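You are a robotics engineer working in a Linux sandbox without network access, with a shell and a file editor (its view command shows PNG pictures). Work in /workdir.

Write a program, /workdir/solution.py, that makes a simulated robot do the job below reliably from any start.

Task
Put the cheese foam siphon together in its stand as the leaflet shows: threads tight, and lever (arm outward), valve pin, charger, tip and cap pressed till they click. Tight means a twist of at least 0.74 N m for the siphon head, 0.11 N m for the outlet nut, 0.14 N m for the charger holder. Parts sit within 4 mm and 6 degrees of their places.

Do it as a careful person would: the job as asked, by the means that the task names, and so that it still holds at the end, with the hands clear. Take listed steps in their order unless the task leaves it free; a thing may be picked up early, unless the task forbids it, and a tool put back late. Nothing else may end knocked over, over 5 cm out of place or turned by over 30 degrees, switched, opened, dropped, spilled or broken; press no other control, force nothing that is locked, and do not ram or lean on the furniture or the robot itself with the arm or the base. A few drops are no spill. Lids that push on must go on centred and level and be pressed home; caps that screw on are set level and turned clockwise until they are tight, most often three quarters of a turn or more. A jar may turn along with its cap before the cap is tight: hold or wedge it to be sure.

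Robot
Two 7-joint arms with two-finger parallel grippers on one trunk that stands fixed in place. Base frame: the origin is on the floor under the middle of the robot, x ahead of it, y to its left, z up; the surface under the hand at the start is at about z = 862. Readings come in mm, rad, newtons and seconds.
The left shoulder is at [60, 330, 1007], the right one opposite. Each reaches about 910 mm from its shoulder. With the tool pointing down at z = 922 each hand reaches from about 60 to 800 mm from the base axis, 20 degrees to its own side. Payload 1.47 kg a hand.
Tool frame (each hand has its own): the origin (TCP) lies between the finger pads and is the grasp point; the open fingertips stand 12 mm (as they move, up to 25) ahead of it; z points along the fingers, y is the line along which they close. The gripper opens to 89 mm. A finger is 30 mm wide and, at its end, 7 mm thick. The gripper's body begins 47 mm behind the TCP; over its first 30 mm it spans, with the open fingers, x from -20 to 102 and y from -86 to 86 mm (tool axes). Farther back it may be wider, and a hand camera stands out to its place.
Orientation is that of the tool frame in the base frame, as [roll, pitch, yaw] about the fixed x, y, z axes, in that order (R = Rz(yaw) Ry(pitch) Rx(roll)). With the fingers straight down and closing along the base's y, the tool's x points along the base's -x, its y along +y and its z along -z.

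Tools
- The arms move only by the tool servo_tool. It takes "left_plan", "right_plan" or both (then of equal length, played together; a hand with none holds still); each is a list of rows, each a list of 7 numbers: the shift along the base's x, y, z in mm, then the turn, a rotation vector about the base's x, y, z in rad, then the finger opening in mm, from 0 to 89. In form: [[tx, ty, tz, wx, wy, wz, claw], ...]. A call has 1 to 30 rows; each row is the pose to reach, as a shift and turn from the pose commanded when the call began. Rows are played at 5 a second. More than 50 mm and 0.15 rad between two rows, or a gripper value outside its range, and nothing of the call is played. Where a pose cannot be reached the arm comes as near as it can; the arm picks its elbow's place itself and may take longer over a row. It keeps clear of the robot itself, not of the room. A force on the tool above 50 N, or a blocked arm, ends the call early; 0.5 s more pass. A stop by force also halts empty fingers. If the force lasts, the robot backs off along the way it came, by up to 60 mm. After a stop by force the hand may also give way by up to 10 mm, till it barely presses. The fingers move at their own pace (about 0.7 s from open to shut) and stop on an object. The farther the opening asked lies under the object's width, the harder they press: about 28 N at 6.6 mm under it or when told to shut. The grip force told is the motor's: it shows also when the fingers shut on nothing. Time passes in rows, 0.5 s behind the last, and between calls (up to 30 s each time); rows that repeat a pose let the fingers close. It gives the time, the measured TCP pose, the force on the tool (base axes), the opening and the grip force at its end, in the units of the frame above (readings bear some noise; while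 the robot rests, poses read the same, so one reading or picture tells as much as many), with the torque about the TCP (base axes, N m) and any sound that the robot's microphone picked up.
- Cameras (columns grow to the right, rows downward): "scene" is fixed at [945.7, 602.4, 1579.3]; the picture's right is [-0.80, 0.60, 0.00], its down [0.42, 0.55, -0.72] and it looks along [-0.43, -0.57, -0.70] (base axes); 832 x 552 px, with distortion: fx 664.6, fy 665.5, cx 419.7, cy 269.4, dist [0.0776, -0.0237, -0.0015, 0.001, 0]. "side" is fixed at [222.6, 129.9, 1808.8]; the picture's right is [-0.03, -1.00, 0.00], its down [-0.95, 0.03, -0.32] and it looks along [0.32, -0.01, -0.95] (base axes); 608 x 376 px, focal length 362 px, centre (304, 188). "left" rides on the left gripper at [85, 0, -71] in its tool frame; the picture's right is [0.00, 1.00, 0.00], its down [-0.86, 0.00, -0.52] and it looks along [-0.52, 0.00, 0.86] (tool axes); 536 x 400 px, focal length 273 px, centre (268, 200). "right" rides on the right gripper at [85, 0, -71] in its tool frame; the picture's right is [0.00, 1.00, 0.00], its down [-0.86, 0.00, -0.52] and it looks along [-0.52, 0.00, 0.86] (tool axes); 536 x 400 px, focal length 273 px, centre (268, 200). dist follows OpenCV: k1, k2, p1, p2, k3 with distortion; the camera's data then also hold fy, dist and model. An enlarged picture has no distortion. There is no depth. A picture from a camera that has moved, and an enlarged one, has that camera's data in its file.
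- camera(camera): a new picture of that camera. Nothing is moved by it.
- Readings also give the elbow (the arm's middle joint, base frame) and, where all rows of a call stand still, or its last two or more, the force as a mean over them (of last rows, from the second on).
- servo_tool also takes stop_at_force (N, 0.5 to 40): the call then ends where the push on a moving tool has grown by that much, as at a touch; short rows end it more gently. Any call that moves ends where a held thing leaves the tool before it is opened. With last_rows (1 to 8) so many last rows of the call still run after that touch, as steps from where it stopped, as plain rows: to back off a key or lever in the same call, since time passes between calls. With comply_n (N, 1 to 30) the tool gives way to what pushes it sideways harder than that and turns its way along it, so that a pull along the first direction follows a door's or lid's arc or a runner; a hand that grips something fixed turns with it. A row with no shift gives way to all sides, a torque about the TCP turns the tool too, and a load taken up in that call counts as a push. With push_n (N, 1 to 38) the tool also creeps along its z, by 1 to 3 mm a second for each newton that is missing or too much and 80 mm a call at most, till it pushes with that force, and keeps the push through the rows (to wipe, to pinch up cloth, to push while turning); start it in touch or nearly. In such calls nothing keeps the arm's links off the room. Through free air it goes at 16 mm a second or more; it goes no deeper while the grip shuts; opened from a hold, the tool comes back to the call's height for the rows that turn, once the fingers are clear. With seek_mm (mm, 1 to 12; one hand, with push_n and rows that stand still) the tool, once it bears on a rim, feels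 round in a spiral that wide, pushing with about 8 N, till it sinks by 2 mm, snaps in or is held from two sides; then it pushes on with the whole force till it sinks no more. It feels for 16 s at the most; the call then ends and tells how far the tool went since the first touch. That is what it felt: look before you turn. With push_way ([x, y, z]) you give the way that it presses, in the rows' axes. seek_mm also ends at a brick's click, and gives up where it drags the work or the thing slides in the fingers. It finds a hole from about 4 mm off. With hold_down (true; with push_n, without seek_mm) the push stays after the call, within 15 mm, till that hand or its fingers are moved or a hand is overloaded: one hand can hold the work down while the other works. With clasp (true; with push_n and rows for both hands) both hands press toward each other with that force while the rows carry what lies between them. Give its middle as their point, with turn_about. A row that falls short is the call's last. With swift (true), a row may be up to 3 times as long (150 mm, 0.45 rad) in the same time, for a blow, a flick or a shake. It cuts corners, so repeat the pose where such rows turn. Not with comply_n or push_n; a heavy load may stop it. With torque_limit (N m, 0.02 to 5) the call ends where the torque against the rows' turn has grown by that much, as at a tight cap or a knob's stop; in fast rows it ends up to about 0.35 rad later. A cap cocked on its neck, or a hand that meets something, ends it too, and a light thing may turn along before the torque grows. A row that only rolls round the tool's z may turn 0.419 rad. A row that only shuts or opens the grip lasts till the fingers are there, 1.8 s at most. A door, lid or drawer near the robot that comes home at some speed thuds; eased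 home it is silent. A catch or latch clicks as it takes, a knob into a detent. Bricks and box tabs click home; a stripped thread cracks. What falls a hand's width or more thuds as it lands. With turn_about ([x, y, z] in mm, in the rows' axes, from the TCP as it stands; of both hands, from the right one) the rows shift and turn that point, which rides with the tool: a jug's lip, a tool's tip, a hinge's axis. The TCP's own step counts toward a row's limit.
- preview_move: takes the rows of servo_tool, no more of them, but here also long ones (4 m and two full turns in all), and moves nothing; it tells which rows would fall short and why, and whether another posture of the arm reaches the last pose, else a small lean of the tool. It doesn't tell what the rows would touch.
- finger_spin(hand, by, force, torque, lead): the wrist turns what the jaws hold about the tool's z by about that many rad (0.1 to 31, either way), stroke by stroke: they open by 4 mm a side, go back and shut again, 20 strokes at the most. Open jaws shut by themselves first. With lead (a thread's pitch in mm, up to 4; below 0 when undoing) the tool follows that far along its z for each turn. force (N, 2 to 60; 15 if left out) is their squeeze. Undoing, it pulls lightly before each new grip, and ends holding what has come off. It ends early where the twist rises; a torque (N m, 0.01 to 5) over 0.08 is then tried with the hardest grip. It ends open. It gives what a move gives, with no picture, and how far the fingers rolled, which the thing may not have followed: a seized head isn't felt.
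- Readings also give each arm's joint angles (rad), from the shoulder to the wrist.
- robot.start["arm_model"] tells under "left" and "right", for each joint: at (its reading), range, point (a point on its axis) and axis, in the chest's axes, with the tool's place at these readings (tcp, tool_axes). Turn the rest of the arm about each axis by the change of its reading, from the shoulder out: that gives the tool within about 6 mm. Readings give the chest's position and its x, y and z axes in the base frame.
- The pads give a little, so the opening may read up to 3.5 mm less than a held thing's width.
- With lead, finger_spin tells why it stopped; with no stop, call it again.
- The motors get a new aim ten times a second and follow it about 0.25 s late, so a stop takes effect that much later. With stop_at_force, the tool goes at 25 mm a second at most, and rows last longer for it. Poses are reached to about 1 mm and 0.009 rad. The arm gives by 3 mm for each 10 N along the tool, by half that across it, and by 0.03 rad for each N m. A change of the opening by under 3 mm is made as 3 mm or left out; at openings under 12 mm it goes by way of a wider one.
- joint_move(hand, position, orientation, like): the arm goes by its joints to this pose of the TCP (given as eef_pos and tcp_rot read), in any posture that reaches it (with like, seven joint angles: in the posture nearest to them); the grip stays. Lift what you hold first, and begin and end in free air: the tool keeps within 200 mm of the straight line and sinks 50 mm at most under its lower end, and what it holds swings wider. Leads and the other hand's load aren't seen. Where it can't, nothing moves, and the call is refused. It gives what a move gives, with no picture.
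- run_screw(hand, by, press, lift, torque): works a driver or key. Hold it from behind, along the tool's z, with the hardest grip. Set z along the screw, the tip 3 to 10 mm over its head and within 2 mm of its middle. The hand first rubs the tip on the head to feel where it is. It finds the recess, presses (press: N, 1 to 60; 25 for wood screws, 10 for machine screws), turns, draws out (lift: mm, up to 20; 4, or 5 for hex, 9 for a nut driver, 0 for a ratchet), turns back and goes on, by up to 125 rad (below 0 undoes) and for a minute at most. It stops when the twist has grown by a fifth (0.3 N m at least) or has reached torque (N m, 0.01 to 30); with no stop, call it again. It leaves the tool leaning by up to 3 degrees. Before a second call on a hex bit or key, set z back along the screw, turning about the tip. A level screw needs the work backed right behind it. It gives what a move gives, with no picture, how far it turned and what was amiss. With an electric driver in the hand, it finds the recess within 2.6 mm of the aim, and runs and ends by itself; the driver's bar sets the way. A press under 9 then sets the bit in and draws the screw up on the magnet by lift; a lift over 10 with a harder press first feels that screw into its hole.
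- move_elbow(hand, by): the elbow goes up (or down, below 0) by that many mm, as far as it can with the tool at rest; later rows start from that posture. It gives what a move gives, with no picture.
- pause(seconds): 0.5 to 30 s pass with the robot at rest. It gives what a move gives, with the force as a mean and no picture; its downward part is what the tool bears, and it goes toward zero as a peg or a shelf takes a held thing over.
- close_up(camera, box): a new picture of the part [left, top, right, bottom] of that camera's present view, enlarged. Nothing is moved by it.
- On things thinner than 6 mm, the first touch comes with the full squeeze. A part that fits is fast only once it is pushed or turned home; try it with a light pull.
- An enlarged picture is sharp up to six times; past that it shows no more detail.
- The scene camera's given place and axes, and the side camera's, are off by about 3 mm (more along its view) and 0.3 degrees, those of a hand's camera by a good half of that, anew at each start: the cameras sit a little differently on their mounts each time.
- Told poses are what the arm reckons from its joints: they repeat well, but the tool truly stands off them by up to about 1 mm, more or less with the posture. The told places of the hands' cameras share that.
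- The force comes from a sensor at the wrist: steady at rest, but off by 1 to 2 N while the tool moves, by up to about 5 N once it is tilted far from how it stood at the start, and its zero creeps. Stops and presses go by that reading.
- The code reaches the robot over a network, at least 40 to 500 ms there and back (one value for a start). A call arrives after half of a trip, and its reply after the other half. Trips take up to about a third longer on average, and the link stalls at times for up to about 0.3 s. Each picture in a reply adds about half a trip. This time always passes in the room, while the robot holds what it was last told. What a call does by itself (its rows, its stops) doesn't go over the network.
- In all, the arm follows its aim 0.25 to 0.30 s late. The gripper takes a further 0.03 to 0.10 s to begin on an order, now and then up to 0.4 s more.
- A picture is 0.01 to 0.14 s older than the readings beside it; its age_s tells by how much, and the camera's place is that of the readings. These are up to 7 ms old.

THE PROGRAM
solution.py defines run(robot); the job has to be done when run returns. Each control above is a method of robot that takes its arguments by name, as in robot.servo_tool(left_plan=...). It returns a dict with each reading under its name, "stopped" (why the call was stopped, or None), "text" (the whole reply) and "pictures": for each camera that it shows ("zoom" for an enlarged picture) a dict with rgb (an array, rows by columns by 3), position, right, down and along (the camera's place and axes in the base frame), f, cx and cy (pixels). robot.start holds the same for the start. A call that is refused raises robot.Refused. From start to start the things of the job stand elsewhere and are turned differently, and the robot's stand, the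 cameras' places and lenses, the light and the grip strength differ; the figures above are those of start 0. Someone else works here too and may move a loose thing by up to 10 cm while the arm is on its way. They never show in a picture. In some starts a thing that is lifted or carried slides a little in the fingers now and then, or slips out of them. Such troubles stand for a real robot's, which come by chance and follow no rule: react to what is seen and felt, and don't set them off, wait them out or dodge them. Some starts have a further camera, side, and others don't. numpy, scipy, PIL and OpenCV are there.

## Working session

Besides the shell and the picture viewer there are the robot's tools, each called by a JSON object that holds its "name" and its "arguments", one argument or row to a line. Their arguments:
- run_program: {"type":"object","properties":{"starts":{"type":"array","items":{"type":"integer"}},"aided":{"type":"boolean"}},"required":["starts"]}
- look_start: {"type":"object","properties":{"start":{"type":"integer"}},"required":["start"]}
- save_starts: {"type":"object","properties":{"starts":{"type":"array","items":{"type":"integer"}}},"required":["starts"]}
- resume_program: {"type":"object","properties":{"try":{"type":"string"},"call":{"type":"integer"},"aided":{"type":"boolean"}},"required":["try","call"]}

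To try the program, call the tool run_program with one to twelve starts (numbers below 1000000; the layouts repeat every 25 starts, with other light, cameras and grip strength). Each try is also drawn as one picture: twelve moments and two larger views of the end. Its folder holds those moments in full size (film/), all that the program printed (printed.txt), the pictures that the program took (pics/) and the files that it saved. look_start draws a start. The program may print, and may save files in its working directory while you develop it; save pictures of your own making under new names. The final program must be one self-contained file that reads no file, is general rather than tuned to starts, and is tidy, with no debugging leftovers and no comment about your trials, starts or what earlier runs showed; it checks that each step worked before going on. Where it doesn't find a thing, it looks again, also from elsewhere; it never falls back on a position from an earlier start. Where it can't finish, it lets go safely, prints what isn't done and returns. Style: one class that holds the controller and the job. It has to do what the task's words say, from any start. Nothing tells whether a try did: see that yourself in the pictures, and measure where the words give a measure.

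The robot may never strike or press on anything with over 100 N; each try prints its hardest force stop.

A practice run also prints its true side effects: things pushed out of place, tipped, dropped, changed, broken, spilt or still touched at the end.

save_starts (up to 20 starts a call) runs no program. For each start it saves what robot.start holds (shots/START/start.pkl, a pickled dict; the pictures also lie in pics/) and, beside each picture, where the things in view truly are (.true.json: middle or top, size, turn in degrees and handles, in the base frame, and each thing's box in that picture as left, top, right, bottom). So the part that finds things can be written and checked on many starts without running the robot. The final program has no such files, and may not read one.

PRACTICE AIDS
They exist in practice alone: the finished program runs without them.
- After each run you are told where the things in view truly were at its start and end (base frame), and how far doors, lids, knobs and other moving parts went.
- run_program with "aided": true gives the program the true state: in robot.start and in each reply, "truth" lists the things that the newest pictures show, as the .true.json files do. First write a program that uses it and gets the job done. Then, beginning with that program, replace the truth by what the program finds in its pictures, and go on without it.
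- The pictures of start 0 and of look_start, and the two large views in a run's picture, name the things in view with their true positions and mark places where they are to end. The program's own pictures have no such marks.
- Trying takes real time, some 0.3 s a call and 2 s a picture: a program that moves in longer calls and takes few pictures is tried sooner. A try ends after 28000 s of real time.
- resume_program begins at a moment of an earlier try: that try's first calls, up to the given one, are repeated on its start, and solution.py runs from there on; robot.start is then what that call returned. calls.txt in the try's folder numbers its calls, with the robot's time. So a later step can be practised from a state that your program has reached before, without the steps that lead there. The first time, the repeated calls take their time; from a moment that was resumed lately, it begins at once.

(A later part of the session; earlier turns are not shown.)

```bash
cd /workdir; cat src/8_*.py src/9_*.py; cat dev/mk dev/hook.py dev/e7.py dev/brief dev/ed.py
```

```text
    # ------------------------------------------------------------------ screwing and pressing

    def holds_on_bottle(self, name):
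        """Routes to hold the bottle from the side, and the options to rate them with."""
        height, lean, depth, spin = grid((58, 70, 82, 94), (1.25, 1.42, 1.57), (7, 12), circle(36))
        grips = (shift(place(self.poses["bottle"])) @ shift(0, 0, height) @ turn(Z, spin) @ turn(Y, -lean)
                 @ turn(X, np.pi) @ shift(0, 0, depth - tip_ahead(WIDTHS["bottle"])))
        camera = carry(grips, box_corners(hand_boxes(0)[8:9])) - place(self.crowns(name)[0])
        swept = np.stack([0 * camera[..., 0], size(camera[..., :2]), -camera[..., 2]], -1).reshape(-1, 3)
        gaps = box_distance(swept, hand_boxes(WIDTHS[name] + 10)).reshape(len(grips), -1).min(1)
        return grips[:, None] @ shift(0, 0, (-70, -35, 0)), {
            "costs": np.clip(6 - gaps, 0, 15) / 3 + 2 / depth, "opening": 89, "room": 4, "ignore": self.built[1:]}

    def steady(self, hand, name):
        """Hold the bottle while a part is screwed on; tells whether the hand has it."""
        routes, options = self.holds_on_bottle(name)
        self.nudge(hand, claw=89)
        index = self.reach(hand, routes, **options)
        if index is None:
            return False
        self.slide(hand, routes[index, -1], pace=5, stop_at_force=6)
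        self.nudge(hand, claw=0)
        return abs(self.opening(hand) - WIDTHS["bottle"]) < 4

    def crowns(self, name):
        """Tool poses to turn a built part from above."""
        level = CROWN[name] + tip_ahead(WIDTHS[name])
        return shift(place(self.poses[name]) + level * Z) @ turn(Z, circle(24)) @ turn(X, np.pi)

    def crown(self, hand, name, stroke):
        """Put the open fingers round a built part from above; returns how much of the stroke there is room for."""
        self.nudge(hand, claw=WIDTHS[name] + 10)
        for angle in (stroke, stroke / 2, stroke / 4):
            steps = np.r_[shift(0, 0, [-45]), turn(Z, np.linspace(0, -1.05 * angle, 9))]
            index = self.reach(hand, self.crowns(name)[:, None] @ steps, ignore=(name, *PARTS[1:5]), room=-4)
            if index is not None:
                goal = self.crowns(name)[index]
                self.slide(hand, goal @ shift(0, 0, -30))
                self.centre(hand, name)
                goal[:2, 3] = self.poses[name][:2, 3]
                return 0 if self.slide(hand, goal, pace=5, stop_at_force=6)["stopped"] else angle
        return 0

    def centre(self, hand, name):
        """See from this hand just where a built part stands; tells whether it is seen."""
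        group = {other: self.poses[other] for other in (name, *self.built[3:])}
        view = self.close_look(hand, name, group[name])
        sighting = self.sight(view, group, np.diag([2, 2, 0.1, 0.002, 0.002, 0.06]))
        if sighting["score"] > 0.3:
            self.move_built(name, sighting["pose"])
        return sighting["score"] > 0.3

    def torque(self, hand):
        return self.state[hand + "_ft_torque"][2]

    def roll(self, hand, angle, **options):
        """Roll the downward tool round its own z; the angle counts as seen from above."""
        return self.nudge(hand, rotation=angle * Z, **{"swing": 0.4, **options})

    def wind(self, hand, name, stroke):
        """Turn the part between the fingers clockwise, stroke by stroke, till it is tight; tells whether it is."""
        start, gap = self.joints(hand)[6], self.opening(hand)
        for count in range(1, int(36 / -stroke)):
            idle = self.torque(hand)
            self.nudge(hand, claw=0)
            reply = self.roll(hand, stroke, by=0.35 * stroke * Z, swing=0.4 if count * stroke > -12 else 0.2,
                              torque_limit=max(0.3 * TIGHT[name], 0.1))
            twists = [self.torque(hand)]
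            if reply["stopped"] or twists[0] - idle > 0.08:
                while len(twists) < 16 and twists[-1] - idle < 1.2 * TIGHT[name] + 0.05:
                    self.roll(hand, -0.03)
                    twists.append(self.torque(hand))
            self.nudge(hand, claw=gap)
            if max(twists) - (idle + self.torque(hand)) / 2 > 1.05 * TIGHT[name] + 0.03:
                return True
            self.roll(hand, (self.joints(hand)[6] - start) * JOINT_SIGNS[hand][6])
        return False

    def screw(self, name):
        """Screw a part tight with one hand while the other holds the bottle; tells whether it is tight."""
        routes, options = self.holds_on_bottle(name)
        hand = min(HANDS, key=lambda hand: self.effort(OTHER[hand], routes, **options)
                   + self.effort(hand, shift(45 * Z) @ self.crowns(name), ignore=self.built))
        self.park(hand)
        stroke = self.steady(OTHER[hand], name) and self.crown(hand, name, STROKE)
        tight = stroke and self.wind(hand, name, stroke)
        self.nudge(hand, 45 * Z, pace=15)
        self.let_go(OTHER[hand], 70)
        return tight and (name != "head" or self.read_turn(hand))

    def read_turn(self, hand):
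        """See from this hand how the head's bosses stand; tells whether they are seen."""
        pose = self.poses.pop("head")
        view = self.close_look(hand, "head", pose)
        spread = np.diag([1.5, 1.5, 0.5, 0.002, 0.002, 0.1])
        best = max((self.sight(view, {"bosses": pose @ spin}, spread) for spin in turn(Z, circle(24))),
                   key=lambda sighting: sighting["score"])
        self.poses["head"] = pose @ turn(twist(pose, best["pose"]) * Z)
        return best["score"] > 0.3

    def turn_siphon(self, hand, angle):
        """Turn head and bottle in the stand with this hand; tells whether they stand as wanted."""
        room = self.crown(hand, "head", angle / np.ceil(abs(angle) / 2))
        if not room:
            return False
        count = round(angle / room)
        gap = self.opening(hand)
        for stroke in range(count):
            if stroke:
                self.nudge(hand, rotation=-angle / count * Z)
            self.nudge(hand, claw=0)
            self.nudge(hand, rotation=angle / count * Z)
            self.nudge(hand, claw=gap)
        self.poses["head"] = self.poses["head"] @ turn(Z, angle)
        self.nudge(hand, 55 * Z)
        return self.read_turn(hand)

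    def face(self, hand, within):
        """Turn the siphon so that this hand can set the lever on, and the outlet is easy to get at."""
        routes, options = self.ways_in("lever", within)
        head = self.poses["head"]
        outlet_away = np.cos(bearing(-axis(head, 0)) + circle(24) - bearing(place(head)))
        index = self.foresee(hand, routes, costs=0.5 * outlet_away + 0.4 * (circle(24) > 0), **options)[0][1]
        if index:
            nearer = min(HANDS, key=lambda hand: size(self.shoulder[hand] - place(head)))
            self.park(OTHER[nearer])
            self.turn_siphon(nearer, wrap(circle(24)[index]))

    def press(self, name):
        """Press a part home from above with shut fingers; tells whether it clicked."""
        top = place(self.seat(name)) + (PROFILES[name][-1][1] + tip_ahead(0)) * Z
        spin, aside = grid(circle(24), (0, -8, 8))
        tools = shift(top) @ turn(Z, spin) @ turn(X, np.pi) @ shift(aside, 0, 0)
        routes = shift(0, 0, (45, 0)) @ tools[:, None]
        options = {"costs": abs(aside) / 30, "opening": 0, "ignore": (name,), "room": 1}
        hand = min(HANDS, key=lambda hand: self.effort(hand, routes, **options))
        self.park(OTHER[hand])
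        self.nudge(hand, claw=0)
        index = self.reach(hand, routes, **options)
        if index is None:
            return False
        before = place(self.seat(name))
        self.centre(hand, "head")
        goal = shift(place(self.seat(name)) - before) @ tools[index]
        self.slide(hand, shift((SEATS[name][3] + 2) * Z) @ goal, pace=5, stop_at_force=5)
        self.slide(hand, shift(-2 * Z) @ goal, pace=1.5, stop_at_force=4)
        for push in (14, 26, 38):
            if not self.clicks:
                self.nudge(hand, rest=5, push_n=push)
        self.nudge(hand, (SEATS[name][3] + 45) * Z, pace=15)
        return self.clicks > 0

    # ------------------------------------------------------------------ the job

    def choose_site(self):
        """The best place for the stand: where it is, unless a hand can't work on the siphon from above there."""
        here = place(self.poses["stand"])
        spots = np.r_[[here], self.mat_spots(10, -50)]
        near, far = self.spans(spots)
        costs = (np.maximum(near - EASY_REACH, 0) / 8 + np.maximum(370 - near, 0) / 30 + np.maximum(far - 600, 0) / 50
                 + size(spots - here) / 250 + np.maximum(130 - self.mat_margin(spots), 0) / 40)
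        for name, pose in self.poses.items():
            gap = self.gaps(spots, name, pose)[0].min(1) - 60
            if name != "stand":
                costs += np.clip(1 - gap / 50, 0, 1) + (gap < 10) * (0.5 if name in PARTS else 99)
        return here if near[0] < EASY_REACH + 25 and far[0] < 720 else spots[np.argmin(costs)]

    def in_the_way(self, name):
        """Whether a part lies where the stand is to be, or would be hard to take from beside the siphon."""
        gap = self.gaps(self.site[None], name, self.poses[name])[0].min() - 60
        if gap < 10 and size(place(self.poses["stand"]) - self.site) > 10:
            return True
        if gap > 70 or name == "bottle":
            return False
        self.poses["siphon"] = shift(self.site)
        cost = self.plan_pick(name, self.ways_down)[0]
        del self.poses["siphon"]
        return cost > EASY_PICK and cost > self.plan_pick(name, self.ways_down)[0] + 2

    def prepare(self):
        """Find everything, and give the stand a clear place within reach; tells whether the work can begin."""
        if not self.find_mat([self.develop(camera, self.lenses[camera]) for camera in ("scene", *HANDS)]):
            return False
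        self.find_leaflet()
        self.hunt(SEARCH_ORDER)
        for hand in HANDS:
            if self.locate("stand"):
                self.park(OTHER[hand])
                self.calibrate(hand)
        for _ in range(4):
            if not self.locate("stand"):
                return False
            self.site = self.choose_site()
            for name in PARTS[1:]:
                if name in self.poses and self.in_the_way(name):
                    self.relay(name)
            if size(place(self.poses["stand"]) - self.site) < 10 or self.relay("stand"):
                break
            self.make_room("stand")
        self.built, self.done = ["stand"], ["stand"]
        return self.locate("stand")

    def fasten(self, name):
        """Make a part fast in the way that it needs; tells whether it is."""
        if name in TIGHT:
            return self.screw(name)
        return name not in CLICKING or self.clicks > 0 or self.press(name)

    def install(self, name):
        """Fetch a part, set it in, make it fast and check it; tells whether all that worked."""
        for _ in range(6):
            if name not in self.built:
                hand = self.fetch(name)
                if hand is None:
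                    return False
                if not self.set_in(hand):
                    continue
            fast = self.fasten(name)
            sits = self.sits(name)
            if fast and sits:
                return True
            if sits is None:
                self.built.remove(name)
                del self.poses[name]
        return False

    def withdraw(self):
        """Lay down what the hands still hold, and take them clear."""
        for hand in HANDS:
            if self.holds(hand):
                self.put_down(hand)
            self.park(hand)

    def run(self):
        try:
            if self.prepare():
                self.done.extend(itertools.takewhile(self.install, PARTS[1:]))
        except self.robot.Refused as refusal:
            print("A move was refused:", refusal)
        self.withdraw()
        missing = [name for name in PARTS[1:] if name not in self.done]
        print("Not fitted: " + ", ".join(missing) if missing else "The siphon is put together.")


def run(robot):
    SiphonAssembler(robot).run()
#!/bin/bash
# mk [experiment [run call]]: build solution.py (with dev hooks if an experiment is named; with the saved state of run at call)
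cd /workdir; cat src/*.py > dev/sol.py
if [ -n "$1" ]; then cat dev/sol.py dev/hook.py dev/$1.py > solution.py; else cp dev/sol.py solution.py; fi
if [ -n "$2" ]; then python3 -c "
import pickle,base64,zlib
print('SNAP=%r'%base64.b64encode(zlib.compress(pickle.load(open('runs/$2/snaps.pkl','rb'))[$3])))" >> solution.py; fi
cat dev/sol.py dev/hook.py > dev/soldev.py
python3 -m py_compile solution.py && date

import time, pickle, traceback, sys
np.set_printoptions(precision=2,suppress=True,linewidth=170)
def truth_pose(n,t):
    c=np.array(t['centre'],float); a=np.radians(t['yaw']); H=t['size'][2]
    if n=='leaflet': return shift(c[0],c[1],850)@turn(Z,a+np.pi/2)@shift(-96,0,2)@turn(Y,LEAFLET_LEAN)
    if t['tilt']<30 and n!='lever': return shift(c-H/2*Z)@turn(Z,a)
    if n=='lever': return shift(c)@turn(Z,a-np.radians(22.5)+np.pi)@turn(X,-np.pi/2)@shift(-12.7,0,5)
    a+={'nut':-np.pi/2,'pin':-np.pi/2,'charger':np.pi}.get(n,0)
    return shift(c)@turn(Z,a)@turn(Y,np.pi/2)@shift(0,0,-H/2)
class Dev(SiphonAssembler):
    verbose=False
    def __init__(s,robot):
        s.truth={}; s.snaps={}; s.n=0; s.calls=0; s.tag=''; s.t0=time.time(); s.tcall=0
        super().__init__(robot); s.jot(robot.start)
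    def jot(s,r):
        for t in r.get('truth') or []:
            n=t['name'].split()[-1]; o=s.truth.get(n); s.truth[n]=t
            if o and n in getattr(s,'poses',{}) and size(np.subtract(o['centre'],t['centre']))>6 and size(s.middle(n)-t['centre'])>7: print('   MOVED',n,o['centre'],t['centre'],'tilt',t['tilt'],'call',s.calls)
    def tr(s,*names):
        for n in names:
            t=s.truth.get(n)
            if t: print('      truth',n,t['centre'],'yaw',t['yaw'],'tilt',t['tilt'],t['foot_top_z'])
    def snap(s):
        d={k:v for k,v in s.__dict__.items() if k not in('robot','state','cache','lenses','snaps')}
        d['lenses']={c:dict(p,rgb=p['rgb'].shape) for c,p in s.lenses.items()}
        d['state']={k:v for k,v in s.state.items() if k.startswith(HANDS)}
        s.snaps[s.calls]=pickle.dumps(d)
    @classmethod
    def resumed(c,robot):
        import base64,zlib
        s=c.__new__(c); s.__dict__.update(pickle.loads(zlib.decompress(base64.b64decode(SNAP))))
        for p in s.lenses.values(): p['rgb']=np.zeros(p['rgb'],np.uint8)
        s.robot=robot; s.state=dict(robot.start); s.cache={}; s.snaps={}; s.t0=time.time(); s.tcall=0; s.jot(robot.start)
        return s
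    def peek(s,*names):
        s.command('camera',camera='scene'); s.tr(*names)
    def measure(s,name,pose,spread,views):
        p=SEATS[name][0]; b=s.poses[p]; s.sc=[]; q,score=super().measure(name,pose,spread,views); sc=np.reshape(s.sc,(-1,2))[-len(views):]
        print('   measure',name,[v['id'] for v in views],'score %.2f'%np.sort(sc,0)[-2:].mean(0).min(),'part moved',s.middle(name,q)-s.middle(name,pose),twist(pose,q),'siphon moved',place(s.poses[p]-b),twist(b,s.poses[p])[2:],'offset',*s.offset(name,q),s.err(name,q),s.err(p,s.poses[p]),*sc.T)
        return q,score
    sc=[]
    def sight(s,*a):
        g=super().sight(*a); s.sc=s.sc[-20:]+[g['score']]; return g
    def gather(s,hand,name,*a):
        s.tag='set'+name; return super().gather(hand,name,*a)
    def command(s,control,**k):
        s.snap(); t=time.time(); s.calls+=1
        try: r=super().command(control,**k)
        except s.robot.Refused as e:
            print('#%d REFUSED'%s.calls,control,k.get('hand'),np.array(k.get('position',0)),e); s.calls-=1; raise
        s.jot(r); s.tcall+=time.time()-t
        if control in('camera','close_up'): return r
        h=k.get('hand') or ('left' if 'left_plan' in k else 'right')
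        extra=[l[:230] for l in r['text'].split('\n') if not l.startswith(('clock','chest','left_','right_','left joints allow','right joints allow'))]
        f=sys._getframe(1); who=[]
        while f and len(who)<3:
            if f.f_code.co_name not in('nudge','slide','swing','<genexpr>','reach','command','wrapper'): who.append(f.f_code.co_name)
            f=f.f_back
        o={a:(round(b,2) if isinstance(b,float) else b) for a,b in k.items() if not a.endswith('plan') and a not in('like','position','orientation','hand','push_way','turn_about')}
        if control=='joint_move':
            d=abs(s.joints(h)-k['like']).max()
            print('#%d t%.0f %s %s jm'%(s.calls,r['clock'],'<'.join(who[:2]),h[0]),np.array(k['position']).round(),'q',s.joints(h).round(1),'DEV %.2f'%d if d>0.25 else '',*extra)
        else:
            F=lambda v,d=1:','.join('%g'%(round(float(x),d)+0) for x in v)
            row=k[h+'_plan'][-1] if control=='servo_tool' else None
            print('#%d t%.0f %s %s'%(s.calls,r['clock'],'<'.join(who[:2]),h[0]),'%s r%.2f c%.0f'%(F(row[:3]),size(np.array(row[3:6])),row[6]) if row else control,*['%s=%s'%(a[:4],b) for a,b in o.items()],'->',F(r[h+'_eef_pos']),'F',F(r[h+'_contact_force']),'M',F(r[h+'_ft_torque'],2),'w%g g%.0f'%(r[h+'_gripper_width'],r[h+'_grasp_force']),'(%.0fs)'%(time.time()-t),*[e.replace('the force on the tool changed by as much as was asked','touch').replace("; the commanded pose now lies on the row's line, as far along as the tool got",'') for e in extra])
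        return r
    def develop(s,camera,picture):
        v=super().develop(camera,picture); s.n+=1; v['id']=s.n
        d=dict(v,truth=dict(s.truth),poses=dict(s.poses),held=dict(s.held),mat=s.mat,built=list(s.built),mount_error=dict(s.mount_error),mat_colour=dict(s.mat_colour))
        d['rgb']=cv2.imencode('.png',v['rgb'])[1]
        pickle.dump(d,open('v%03d_%s_%s.pkl'%(s.n,camera,s.tag),'wb'))
        return v
    def err(s,n,pose):
        t=s.truth.get(n)
        if not t: return ''
        c=carry(pose,np.array([12.3,0,-5.3]) if n=='lever' else np.array([0,0,162.]) if n=='leaflet' else t['size'][2]/2*Z)
        return 'err %s tilt %.0f/%d'%((c-t['centre']).round(1),np.degrees(np.arccos(np.clip(pose[2,2],-1,1))),t['tilt'])
    def note(s,g,n):
        ok=super().note(g,n)
        if 'pose' not in g: print('   NOT seen',g); return ok
        print('   seen' if ok else '   NOT seen',g['name'],'v%s'%g.get('view',{}).get('id'),'worth %.2f score %.2f shown %.2f'%(g['worth'],g['score'],g['shown']),s.middle(g['name'],g['pose']).round(1),s.err(g['name'],g['pose']))
        return ok
    def close_look(s,c,n,p):
        s.tag=n; return super().close_look(c,n,p)
    def scan(s,c):
        s.tag='scan'; return super().scan(c)
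for _m in 'install relay put_down fetch pick line_up lower set_in screw press sits hunt calibrate turn_siphon examine plan_pick steady crown'.split():
    def wrapper(s,*a,_m=_m):
        if _m in('install','relay'): print('=====' if _m=='install' else '~~~~~',a[0],'call',s.calls,'real %.0f'%(time.time()-s.t0))
        n=a[0] if a and isinstance(a[0],str) else ''
        if n in HANDS and s.held[n]: n=s.held[n][0]
        r=getattr(SiphonAssembler,_m)(s,*a)
        if _m!='plan_pick' or sys._getframe(1).f_code.co_name!='put_down': print('  >',_m,n,r,'FAILED' if not r else '',s.mount_error[n] if _m=='calibrate' else '')
        if _m in('lower','sits','press','put_down'): s.peek(n)
        return r
    setattr(Dev,_m,wrapper)
def finish(s):
    s.snap(); pickle.dump(s.snaps,open('snaps.pkl','wb'))
    print('real %.0f s, in calls %.0f s, pictures %d'%(time.time()-s.t0,s.tcall,s.n)); print(' '*2400)
def run(robot):
    s=Dev.resumed(robot) if 'SNAP' in globals() else Dev(robot)
    try:
        if s.done:
            s.done+=itertools.takewhile(s.install,PARTS[len(s.done):]); s.withdraw(); print(s.done)
        else: s.run()
        s.peek(*PARTS)
    except Exception: traceback.print_exc(file=sys.stdout)
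    finish(s)
#!/bin/bash
# brief RUN [from] [to]: only the notable lines
sed -n "/${2:-.}/,/${3:-^real}/p" /workdir/runs/$1/printed.txt | tr -s ' ' | python3 -c "
import sys,re
for l in sys.stdin:
    l=l.rstrip(); l=re.sub(r' q \[.*?\]','',l); l=re.sub(r'np\.\w+\(([\d.]{1,4}|inf)\d*\)',r'\1',l)
    keep=re.search('^=====|^~~~|FAILED|MOVED|REFUSED|Traceback|Error|  File|^Not|^The|heard|^real',l)
    m=re.search(r'seen .*worth ([\d.]+).*err \[(.*?)\]',l)
    if m: keep=' NOT' not in l and max(abs(float(x)) for x in m[2].split())>4
    m=re.search(r'measure .*score ([\d.]+) part moved \[(.*?)\]',l)
    if m: keep=float(m[1])<.33 or max(abs(float(x)) for x in m[2].split())>2.5
    m=re.search(r'plan_pick \w+ \(([\d.]+|inf)',l)
    if m: keep=float(m[1])>4
    m=re.search(r' F (\S+) M',l)
    if m and max(abs(float(x)) for x in m[1].split(','))>14 and 'push' not in l: keep=True
    if keep: print(l[:${W:-170}],end=' ' if l.startswith('=====') else '\n')
"
def sub(f,a,b,n=1):
    f='/workdir/'+f; t=open(f).read(); assert a in t,(f,a); open(f,'w').write(t.replace(a,b) if n==0 else t.replace(a,b,n))
def cut(f,start,end,new):
    f='/workdir/'+f; t=open(f).read(); i=t.index(start); j=t.index(end,i+1) if end else len(t); open(f,'w').write(t[:i]+new+t[j:])
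```

```bash
cd /workdir; dev/mk e7; df -h . | tail -1; du -sh runs
```

```text
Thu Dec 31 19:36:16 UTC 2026
/dev/vda        252G  2.6G   79G   4% /
1.2G	runs
```

{"name": "run_program", "arguments": {
  "starts": [26,29,34,35],
  "aided": true
}}

```text
start 26: the program ran to its end; ended at 1160 s after 647 calls; force stops 0; side effects: none; picture: runs/018_start26/film.png
truly, at the start (base frame, mm): siphon stand middle [523.0, -28.0, 881.0], turned -135.0 degrees; siphon bottle middle [590.0, -129.0, 934.0], turned 140.0 degrees; neck sieve middle [671.0, 19.0, 871.0], turned -21.0 degrees; head gasket middle [570.0, 215.0, 867.0], turned 143.0 degrees; siphon head middle [754.0, 66.0, 884.0], turned 24.0 degrees; siphon lever middle [253.0, -174.0, 868.0], turned 90.0 degrees; brass valve pin middle [310.0, -59.0, 866.0], turned 68.0 degrees; outlet nut middle [449.0, 38.0, 873.0], turned 1.0 degrees; gas charger middle [638.0, -57.0, 871.0], turned 71.0 degrees; charger holder middle [308.0, -282.0, 875.0], turned 134.0 degrees; foam tip middle [329.0, -119.0, 871.0], turned -144.0 degrees; tip cap middle [385.0, 50.0, 871.0], turned 79.0 degrees; small drying block middle [441.0, -228.0, 878.0], turned -135.0 degrees; leaflet middle [704.0, -309.0, 983.0], turned -141.0 degrees
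truly, at the end (base frame, mm): siphon stand middle [490.0, -45.0, 881.0], turned -115.0 degrees; siphon bottle middle [488.0, -45.0, 942.0], turned -157.0 degrees; neck sieve middle [488.0, -44.0, 1010.0], turned -7.0 degrees; head gasket middle [488.0, -44.0, 1018.0], turned 160.0 degrees; siphon head middle [488.0, -45.0, 1025.0], turned -135.0 degrees; siphon lever middle [467.0, -19.0, 1031.0], turned -138.0 degrees; brass valve pin middle [500.0, -33.0, 1050.0], turned -93.0 degrees; outlet nut middle [500.0, -33.0, 1057.0], turned -44.0 degrees; gas charger middle [477.0, -56.0, 1069.0], turned -120.0 degrees; charger holder middle [478.0, -56.0, 1074.0], turned -97.0 degrees; foam tip middle [500.0, -33.0, 1088.0], turned 47.0 degrees; tip cap middle [500.0, -33.0, 1104.0], turned 51.0 degrees; small drying block middle [441.0, -228.0, 878.0], turned -135.0 degrees; leaflet middle [704.0, -309.0, 983.0], turned -141.0 degrees
[500.0, -33.0, 1104.0] yaw 51.0 tilt 0 [1095.0, 1113.0]
real 1890 s, in calls 1794 s, pictures 121

start 29: the program ran to its end; ended at 1206 s after 670 calls; force stops 0; side effects: none; picture: runs/018_start29/film.png
truly, at the start (base frame, mm): siphon stand middle [390.0, -50.0, 881.0], turned -90.0 degrees; siphon bottle middle [277.0, 100.0, 934.0], turned 89.0 degrees; neck sieve middle [425.0, 180.0, 871.0], turned 136.0 degrees; head gasket middle [367.0, 109.0, 867.0], turned 169.0 degrees; siphon head middle [257.0, 7.0, 884.0], turned 109.0 degrees; siphon lever middle [520.0, 52.0, 868.0], turned -67.0 degrees; brass valve pin middle [310.0, -23.0, 866.0], turned 170.0 degrees; outlet nut middle [256.0, -269.0, 873.0], turned 179.0 degrees; gas charger middle [513.0, -82.0, 871.0], turned -152.0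 degrees; charger holder middle [296.0, -110.0, 875.0], turned 92.0 degrees; foam tip middle [543.0, -188.0, 871.0], turned -111.0 degrees; tip cap middle [373.0, -188.0, 871.0], turned 40.0 degrees; small drying block middle [473.0, -250.0, 878.0], turned -90.0 degrees
truly, at the end (base frame, mm): siphon stand middle [390.0, -50.0, 881.0], turned -90.0 degrees; siphon bottle middle [389.0, -49.0, 942.0], turned 83.0 degrees; neck sieve middle [389.0, -50.0, 1010.0], turned 82.0 degrees; head gasket middle [390.0, -49.0, 1018.0], turned 130.0 degrees; siphon head middle [389.0, -49.0, 1025.0], turned -100.0 degrees; siphon lever middle [356.0, -41.0, 1031.0], turned -100.0 degrees; brass valve pin middle [392.0, -33.0, 1050.0], turned 87.0 degrees; outlet nut middle [392.0, -33.0, 1057.0], turned -179.0 degrees; gas charger middle [386.0, -65.0, 1068.0], turned -87.0 degrees; charger holder middle [386.0, -64.0, 1074.0], turned -73.0 degrees; foam tip middle [392.0, -33.0, 1088.0], turned 79.0 degrees; tip cap middle [392.0, -33.0, 1104.0], turned 74.0 degrees; small drying block middle [473.0, -250.0, 878.0], turned -90.0 degrees
[392.0, -33.0, 1104.0] yaw 74.0 tilt 0 [1095.0, 1113.0]
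real 1963 s, in calls 1831 s, pictures 138

start 34: the program ran to its end; ended at 682 s after 521 calls; force stops 0; side effects: none; picture: runs/018_start34/film.png
truly, at the start (base frame, mm): siphon stand middle [603.0, -80.0, 881.0], turned 37.0 degrees; siphon bottle middle [671.0, -176.0, 934.0], turned 137.0 degrees; neck sieve middle [538.0, 12.0, 871.0], turned -112.0 degrees; head gasket middle [797.0, 8.0, 867.0], turned -166.0 degrees; siphon head middle [721.0, 164.0, 884.0], turned -44.0 degrees; siphon lever middle [449.0, -268.0, 868.0], turned -54.0 degrees; brass valve pin middle [368.0, -106.0, 866.0], turned 159.0 degrees; outlet nut middle [477.0, -51.0, 873.0], turned 45.0 degrees; gas charger middle [508.0, -159.0, 871.0], turned 177.0 degrees; charger holder middle [613.0, 83.0, 875.0], turned -79.0 degrees; foam tip middle [782.0, -108.0, 871.0], turned 80.0 degrees; tip cap middle [369.0, -198.0, 871.0], turned -32.0 degrees; small drying block middle [547.0, -264.0, 878.0], turned -135.0 degrees
truly, at the end (base frame, mm): siphon stand middle [475.0, -144.0, 881.0], turned 26.0 degrees; siphon bottle middle [476.0, -143.0, 942.0], turned 126.0 degrees; neck sieve middle [476.0, -143.0, 1010.0], turned -145.0 degrees; head gasket middle [477.0, -142.0, 1018.0], turned 150.0 degrees; siphon head middle [476.0, -143.0, 1025.0], turned 56.0 degrees; siphon lever middle [449.0, -268.0, 868.0], turned -54.0 degrees; brass valve pin middle [368.0, -106.0, 866.0], turned 159.0 degrees; outlet nut middle [477.0, -51.0, 873.0], turned 45.0 degrees; gas charger middle [335.0, -164.0, 871.0], turned 30.0 degrees; charger holder middle [613.0, 83.0, 875.0], turned -79.0 degrees; foam tip middle [782.0, -108.0, 871.0], turned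 80.0 degrees; tip cap middle [369.0, -198.0, 871.0], turned -32.0 degrees; small drying block middle [547.0, -264.0, 878.0], turned -135.0 degrees
p [369.0, -198.0, 871.0] yaw -32.0 tilt 0 [862.0, 880.0]
real 1129 s, in calls 859 s, pictures 159

start 35: the program ran to its end; ended at 849 s after 521 calls; force stops 0; side effects: none; picture: runs/018_start35/film.png
truly, at the start (base frame, mm): siphon stand middle [517.0, 92.0, 881.0], turned -167.0 degrees; siphon bottle middle [485.0, 235.0, 934.0], turned -145.0 degrees; neck sieve middle [493.0, 366.0, 871.0], turned 92.0 degrees; head gasket middle [406.0, -26.0, 867.0], turned 19.0 degrees; siphon head middle [587.0, 298.0, 884.0], turned 101.0 degrees; siphon lever middle [627.0, 72.0, 868.0], turned 152.0 degrees; brass valve pin middle [496.0, -17.0, 866.0], turned -142.0 degrees; outlet nut middle [401.0, 141.0, 873.0], turned 65.0 degrees; gas charger middle [652.0, 220.0, 871.0], turned 141.0 degrees; charger holder middle [489.0, -83.0, 875.0], turned 3.0 degrees; foam tip middle [414.0, -172.0, 871.0], turned -139.0 degrees; tip cap middle [382.0, 250.0, 871.0], turned 14.0 degrees; small drying block middle [623.0, -100.0, 878.0], turned -90.0 degrees
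truly, at the end (base frame, mm): siphon stand middle [517.0, 92.0, 881.0], turned -167.0 degrees; siphon bottle middle [517.0, 92.0, 942.0], turned -140.0 degrees; neck sieve middle [517.0, 91.0, 1010.0], turned 70.0 degrees; head gasket middle [518.0, 91.0, 1018.0], turned 45.0 degrees; siphon head middle [517.0, 92.0, 1025.0], turned -104.0 degrees; siphon lever middle [486.0, 103.0, 1031.0], turned -107.0 degrees; brass valve pin middle [521.0, 108.0, 1050.0], turned 72.0 degrees; outlet nut middle [521.0, 108.0, 1057.0], turned -24.0 degrees; gas charger middle [514.0, 77.0, 1067.0], turned 78.0 degrees; charger holder middle [489.0, -83.0, 875.0], turned 3.0 degrees; foam tip middle [414.0, -172.0, 871.0], turned -139.0 degrees; tip cap middle [382.0, 250.0, 871.0], turned 14.0 degrees
ap [382.0, 250.0, 871.0] yaw 14.0 tilt 0 [862.0, 880.0]
real 1345 s, in calls 1259 s, pictures 107
```

```bash
cd /workdir; for r in 26 29; do echo "--- $r"; dev/brief 018_start$r; done
```

```text
--- 26
 seen leaflet v5 worth 1.52 score 0.84 shown 1.00 [ 688.1 -291.8 985.6] err [-15.1 16.1 8.8] tilt 31/0
 seen cap v16 worth 0.99 score 0.72 shown 1.00 [384.3 55.6 862.1] err [-0.7 5.6 -8.9] tilt 0/0
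 seen pin v17 worth 1.08 score 0.65 shown 0.54 [310.9 -57.5 870.4] err [0.9 1.5 4.4] tilt 91/90
 seen lever v21 worth 1.02 score 0.73 shown 1.00 [ 251.2 -171.8 862.9] err [-3. 2.3 -5.1] tilt 93/93
~~~~~ stand call 49 real 105
===== bottle call 66 real 138 ===== sieve call 103 real 216 ===== gasket call 137 real 280  > lower gasket False FAILED
===== head call 180 real 359 ===== lever call 260 real 677  > plan_pick lever (4.91, 'left', 4896, 16)
#308 t534 press<fasten r 0,0,0 r0.00 c0 push=26 -> 476.6,-25.3,1069.7 F -4.8,-3.6,26.6 M -0.04,0.15,-0.04 w0 g22 (5s) heard: snap
===== pin call 317 real 814  MOVED bottle [490.0, -44.0, 942.0] [489.0, -51.0, 945.0] tilt 6 call 343
 MOVED sieve [490.0, -44.0, 1010.0] [488.0, -58.0, 1012.0] tilt 6 call 343
 MOVED gasket [490.0, -44.0, 1018.0] [488.0, -58.0, 1020.0] tilt 6 call 343
 MOVED head [490.0, -44.0, 1025.0] [488.0, -60.0, 1027.0] tilt 6 call 343
 MOVED lever [468.0, -19.0, 1031.0] [465.0, -35.0, 1035.0] tilt 6 call 343
 MOVED pin [502.0, -32.0, 1054.0] [499.0, -50.0, 1058.0] tilt 172 call 343
 MOVED gasket [488.0, -58.0, 1020.0] [494.0, -59.0, 1020.0] tilt 6 call 345
 MOVED head [488.0, -60.0, 1027.0] [495.0, -60.0, 1027.0] tilt 6 call 345
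 MOVED lever [465.0, -35.0, 1035.0] [473.0, -36.0, 1036.0] tilt 6 call 345
 MOVED pin [499.0, -50.0, 1058.0] [507.0, -51.0, 1057.0] tilt 172 call 345
 MOVED head [495.0, -60.0, 1027.0] [491.0, -50.0, 1026.0] tilt 2 call 346
 MOVED pin [507.0, -51.0, 1057.0] [503.0, -39.0, 1055.0] tilt 177 call 346
#351 t611 press<fasten r 0,0,0 r0.00 c0 push=14 -> 502.4,-31.3,1090.2 F -0.3,-0.7,9.6 M 0.08,0.09,0 w0 g23 (5s) heard: snap
===== nut call 359 real 932 ===== charger call 440 real 1222 #476 t845 press<fasten r 0.5,-0.5,-15.4 r0.01 c0 stop=4 -> 478.7,-54.6,1126.2 F 0.2,-0.7,0.9 M 0.13,-0.01,0 w0 g20 (4s) heard: snap stopped in row 11 (right hand): touch
===== holder call 485 real 1336 ===== tip call 561 real 1652 #576 REFUSED joint_move left [ 512.9 -18.01 1132.84] it found no way there; nothing moved
#587 t1058 set_in<install l 0,0,-9.3 r0.00 c0 stop=25 -> 512.2,-20.2,1084.9 F 2.2,0.1,8.1 M 0.13,-0.22,-0.24 w18.8 g28 (9s) heard: snap
===== cap call 597 real 1764 #635 t1139 press<fasten r 0,0,0 r0.00 c0 push=26 -> 500.8,-32.5,1138.1 F -2.2,-1.7,25.7 M 0,-0.09,0 w0 g22 (7s) heard: snap
The siphon is put together.
real 1890 s, in calls 1794 s, pictures 121
--- 29
 seen leaflet v5 worth 1.41 score 0.77 shown 0.93 [683. -65.8 986. ] err [-22.7 -0.8 9.2] tilt 31/0
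 seen head v11 worth 1.12 score 0.62 shown 1.00 [256.8 5.3 888.5] err [-0.2 -1.7 4.6] tilt 0/0
 seen charger v15 worth 1.14 score 0.82 shown 1.00 [511. -83.4 875.3] err [-1.1 -0.9 4.3] tilt 89/90
 seen cap v16 worth 0.91 score 0.65 shown 1.00 [ 371.4 -195.2 865.1] err [-1.6 -7.2 -5.9] tilt 0/0
 seen pin v17 worth 1.31 score 0.72 shown 1.00 [310.3 -25.7 872.8] err [ 0.3 -2.7 6.8] tilt 91/90
 seen lever v20 worth 0.94 score 0.68 shown 1.00 [519.6 49.4 863.1] err [ 0.8 -2.2 -4.8] tilt 93/93
 > plan_pick pin (inf, None, None, None)
~~~~~ pin call 48 real 107
===== bottle call 65 real 161 ===== sieve call 100 real 239 ===== gasket call 131 real 292 ===== head call 162 real 347 ===== lever call 244 real 695 #277 t504 press<fasten r 0,0,0 r0.00 c0 push=26 -> 370.6,-43,1069 F -5.6,-4.2,26 M -0.07,0.19,-0.03 w0 g22 (6s) heard: snap
===== pin call 286 real 796 #312 t564 set_in<install l 0,0,-7.9 r0.00 c0 stop=25 -> 406.6,-14.7,1064.2 F -0.3,1.9,8.8 M -0.01,0.05,-0.1 w8 g28 (6s) heard: snap
===== nut call 320 real 891 ===== charger call 394 real 1168 #419 t761 set_in<install r 0,0,-10.8 r0.00 c0 stop=25 -> 388.9,-82.1,1079.5 F -2.9,-0.7,5.1 M 0.35,0.09,-0.19 w17.6 g27 (8s) heard: snap
===== holder call 427 real 1255 ===== tip call 508 real 1559  > pick tip False FAILED
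 > pick tip False FAILED
 > lower tip False FAILED
#609 t1083 set_in<install l 0,0,-8.8 r0.00 c0 stop=25 -> 395.4,-14.5,1085.6 F -0.2,1.4,7.1 M 0.09,-0.04,-0.05 w18.8 g28 (9s) heard: snap
===== cap call 618 real 1806 #660 t1187 press<fasten r 0,0,0 r0.00 c0 push=26 -> 390.9,-32.3,1137 F -2.2,-1,25.7 M -0.09,-0.11,0 w0 g22 (6s) heard: snap
The siphon is put together.
real 1963 s, in calls 1831 s, pictures 138
```

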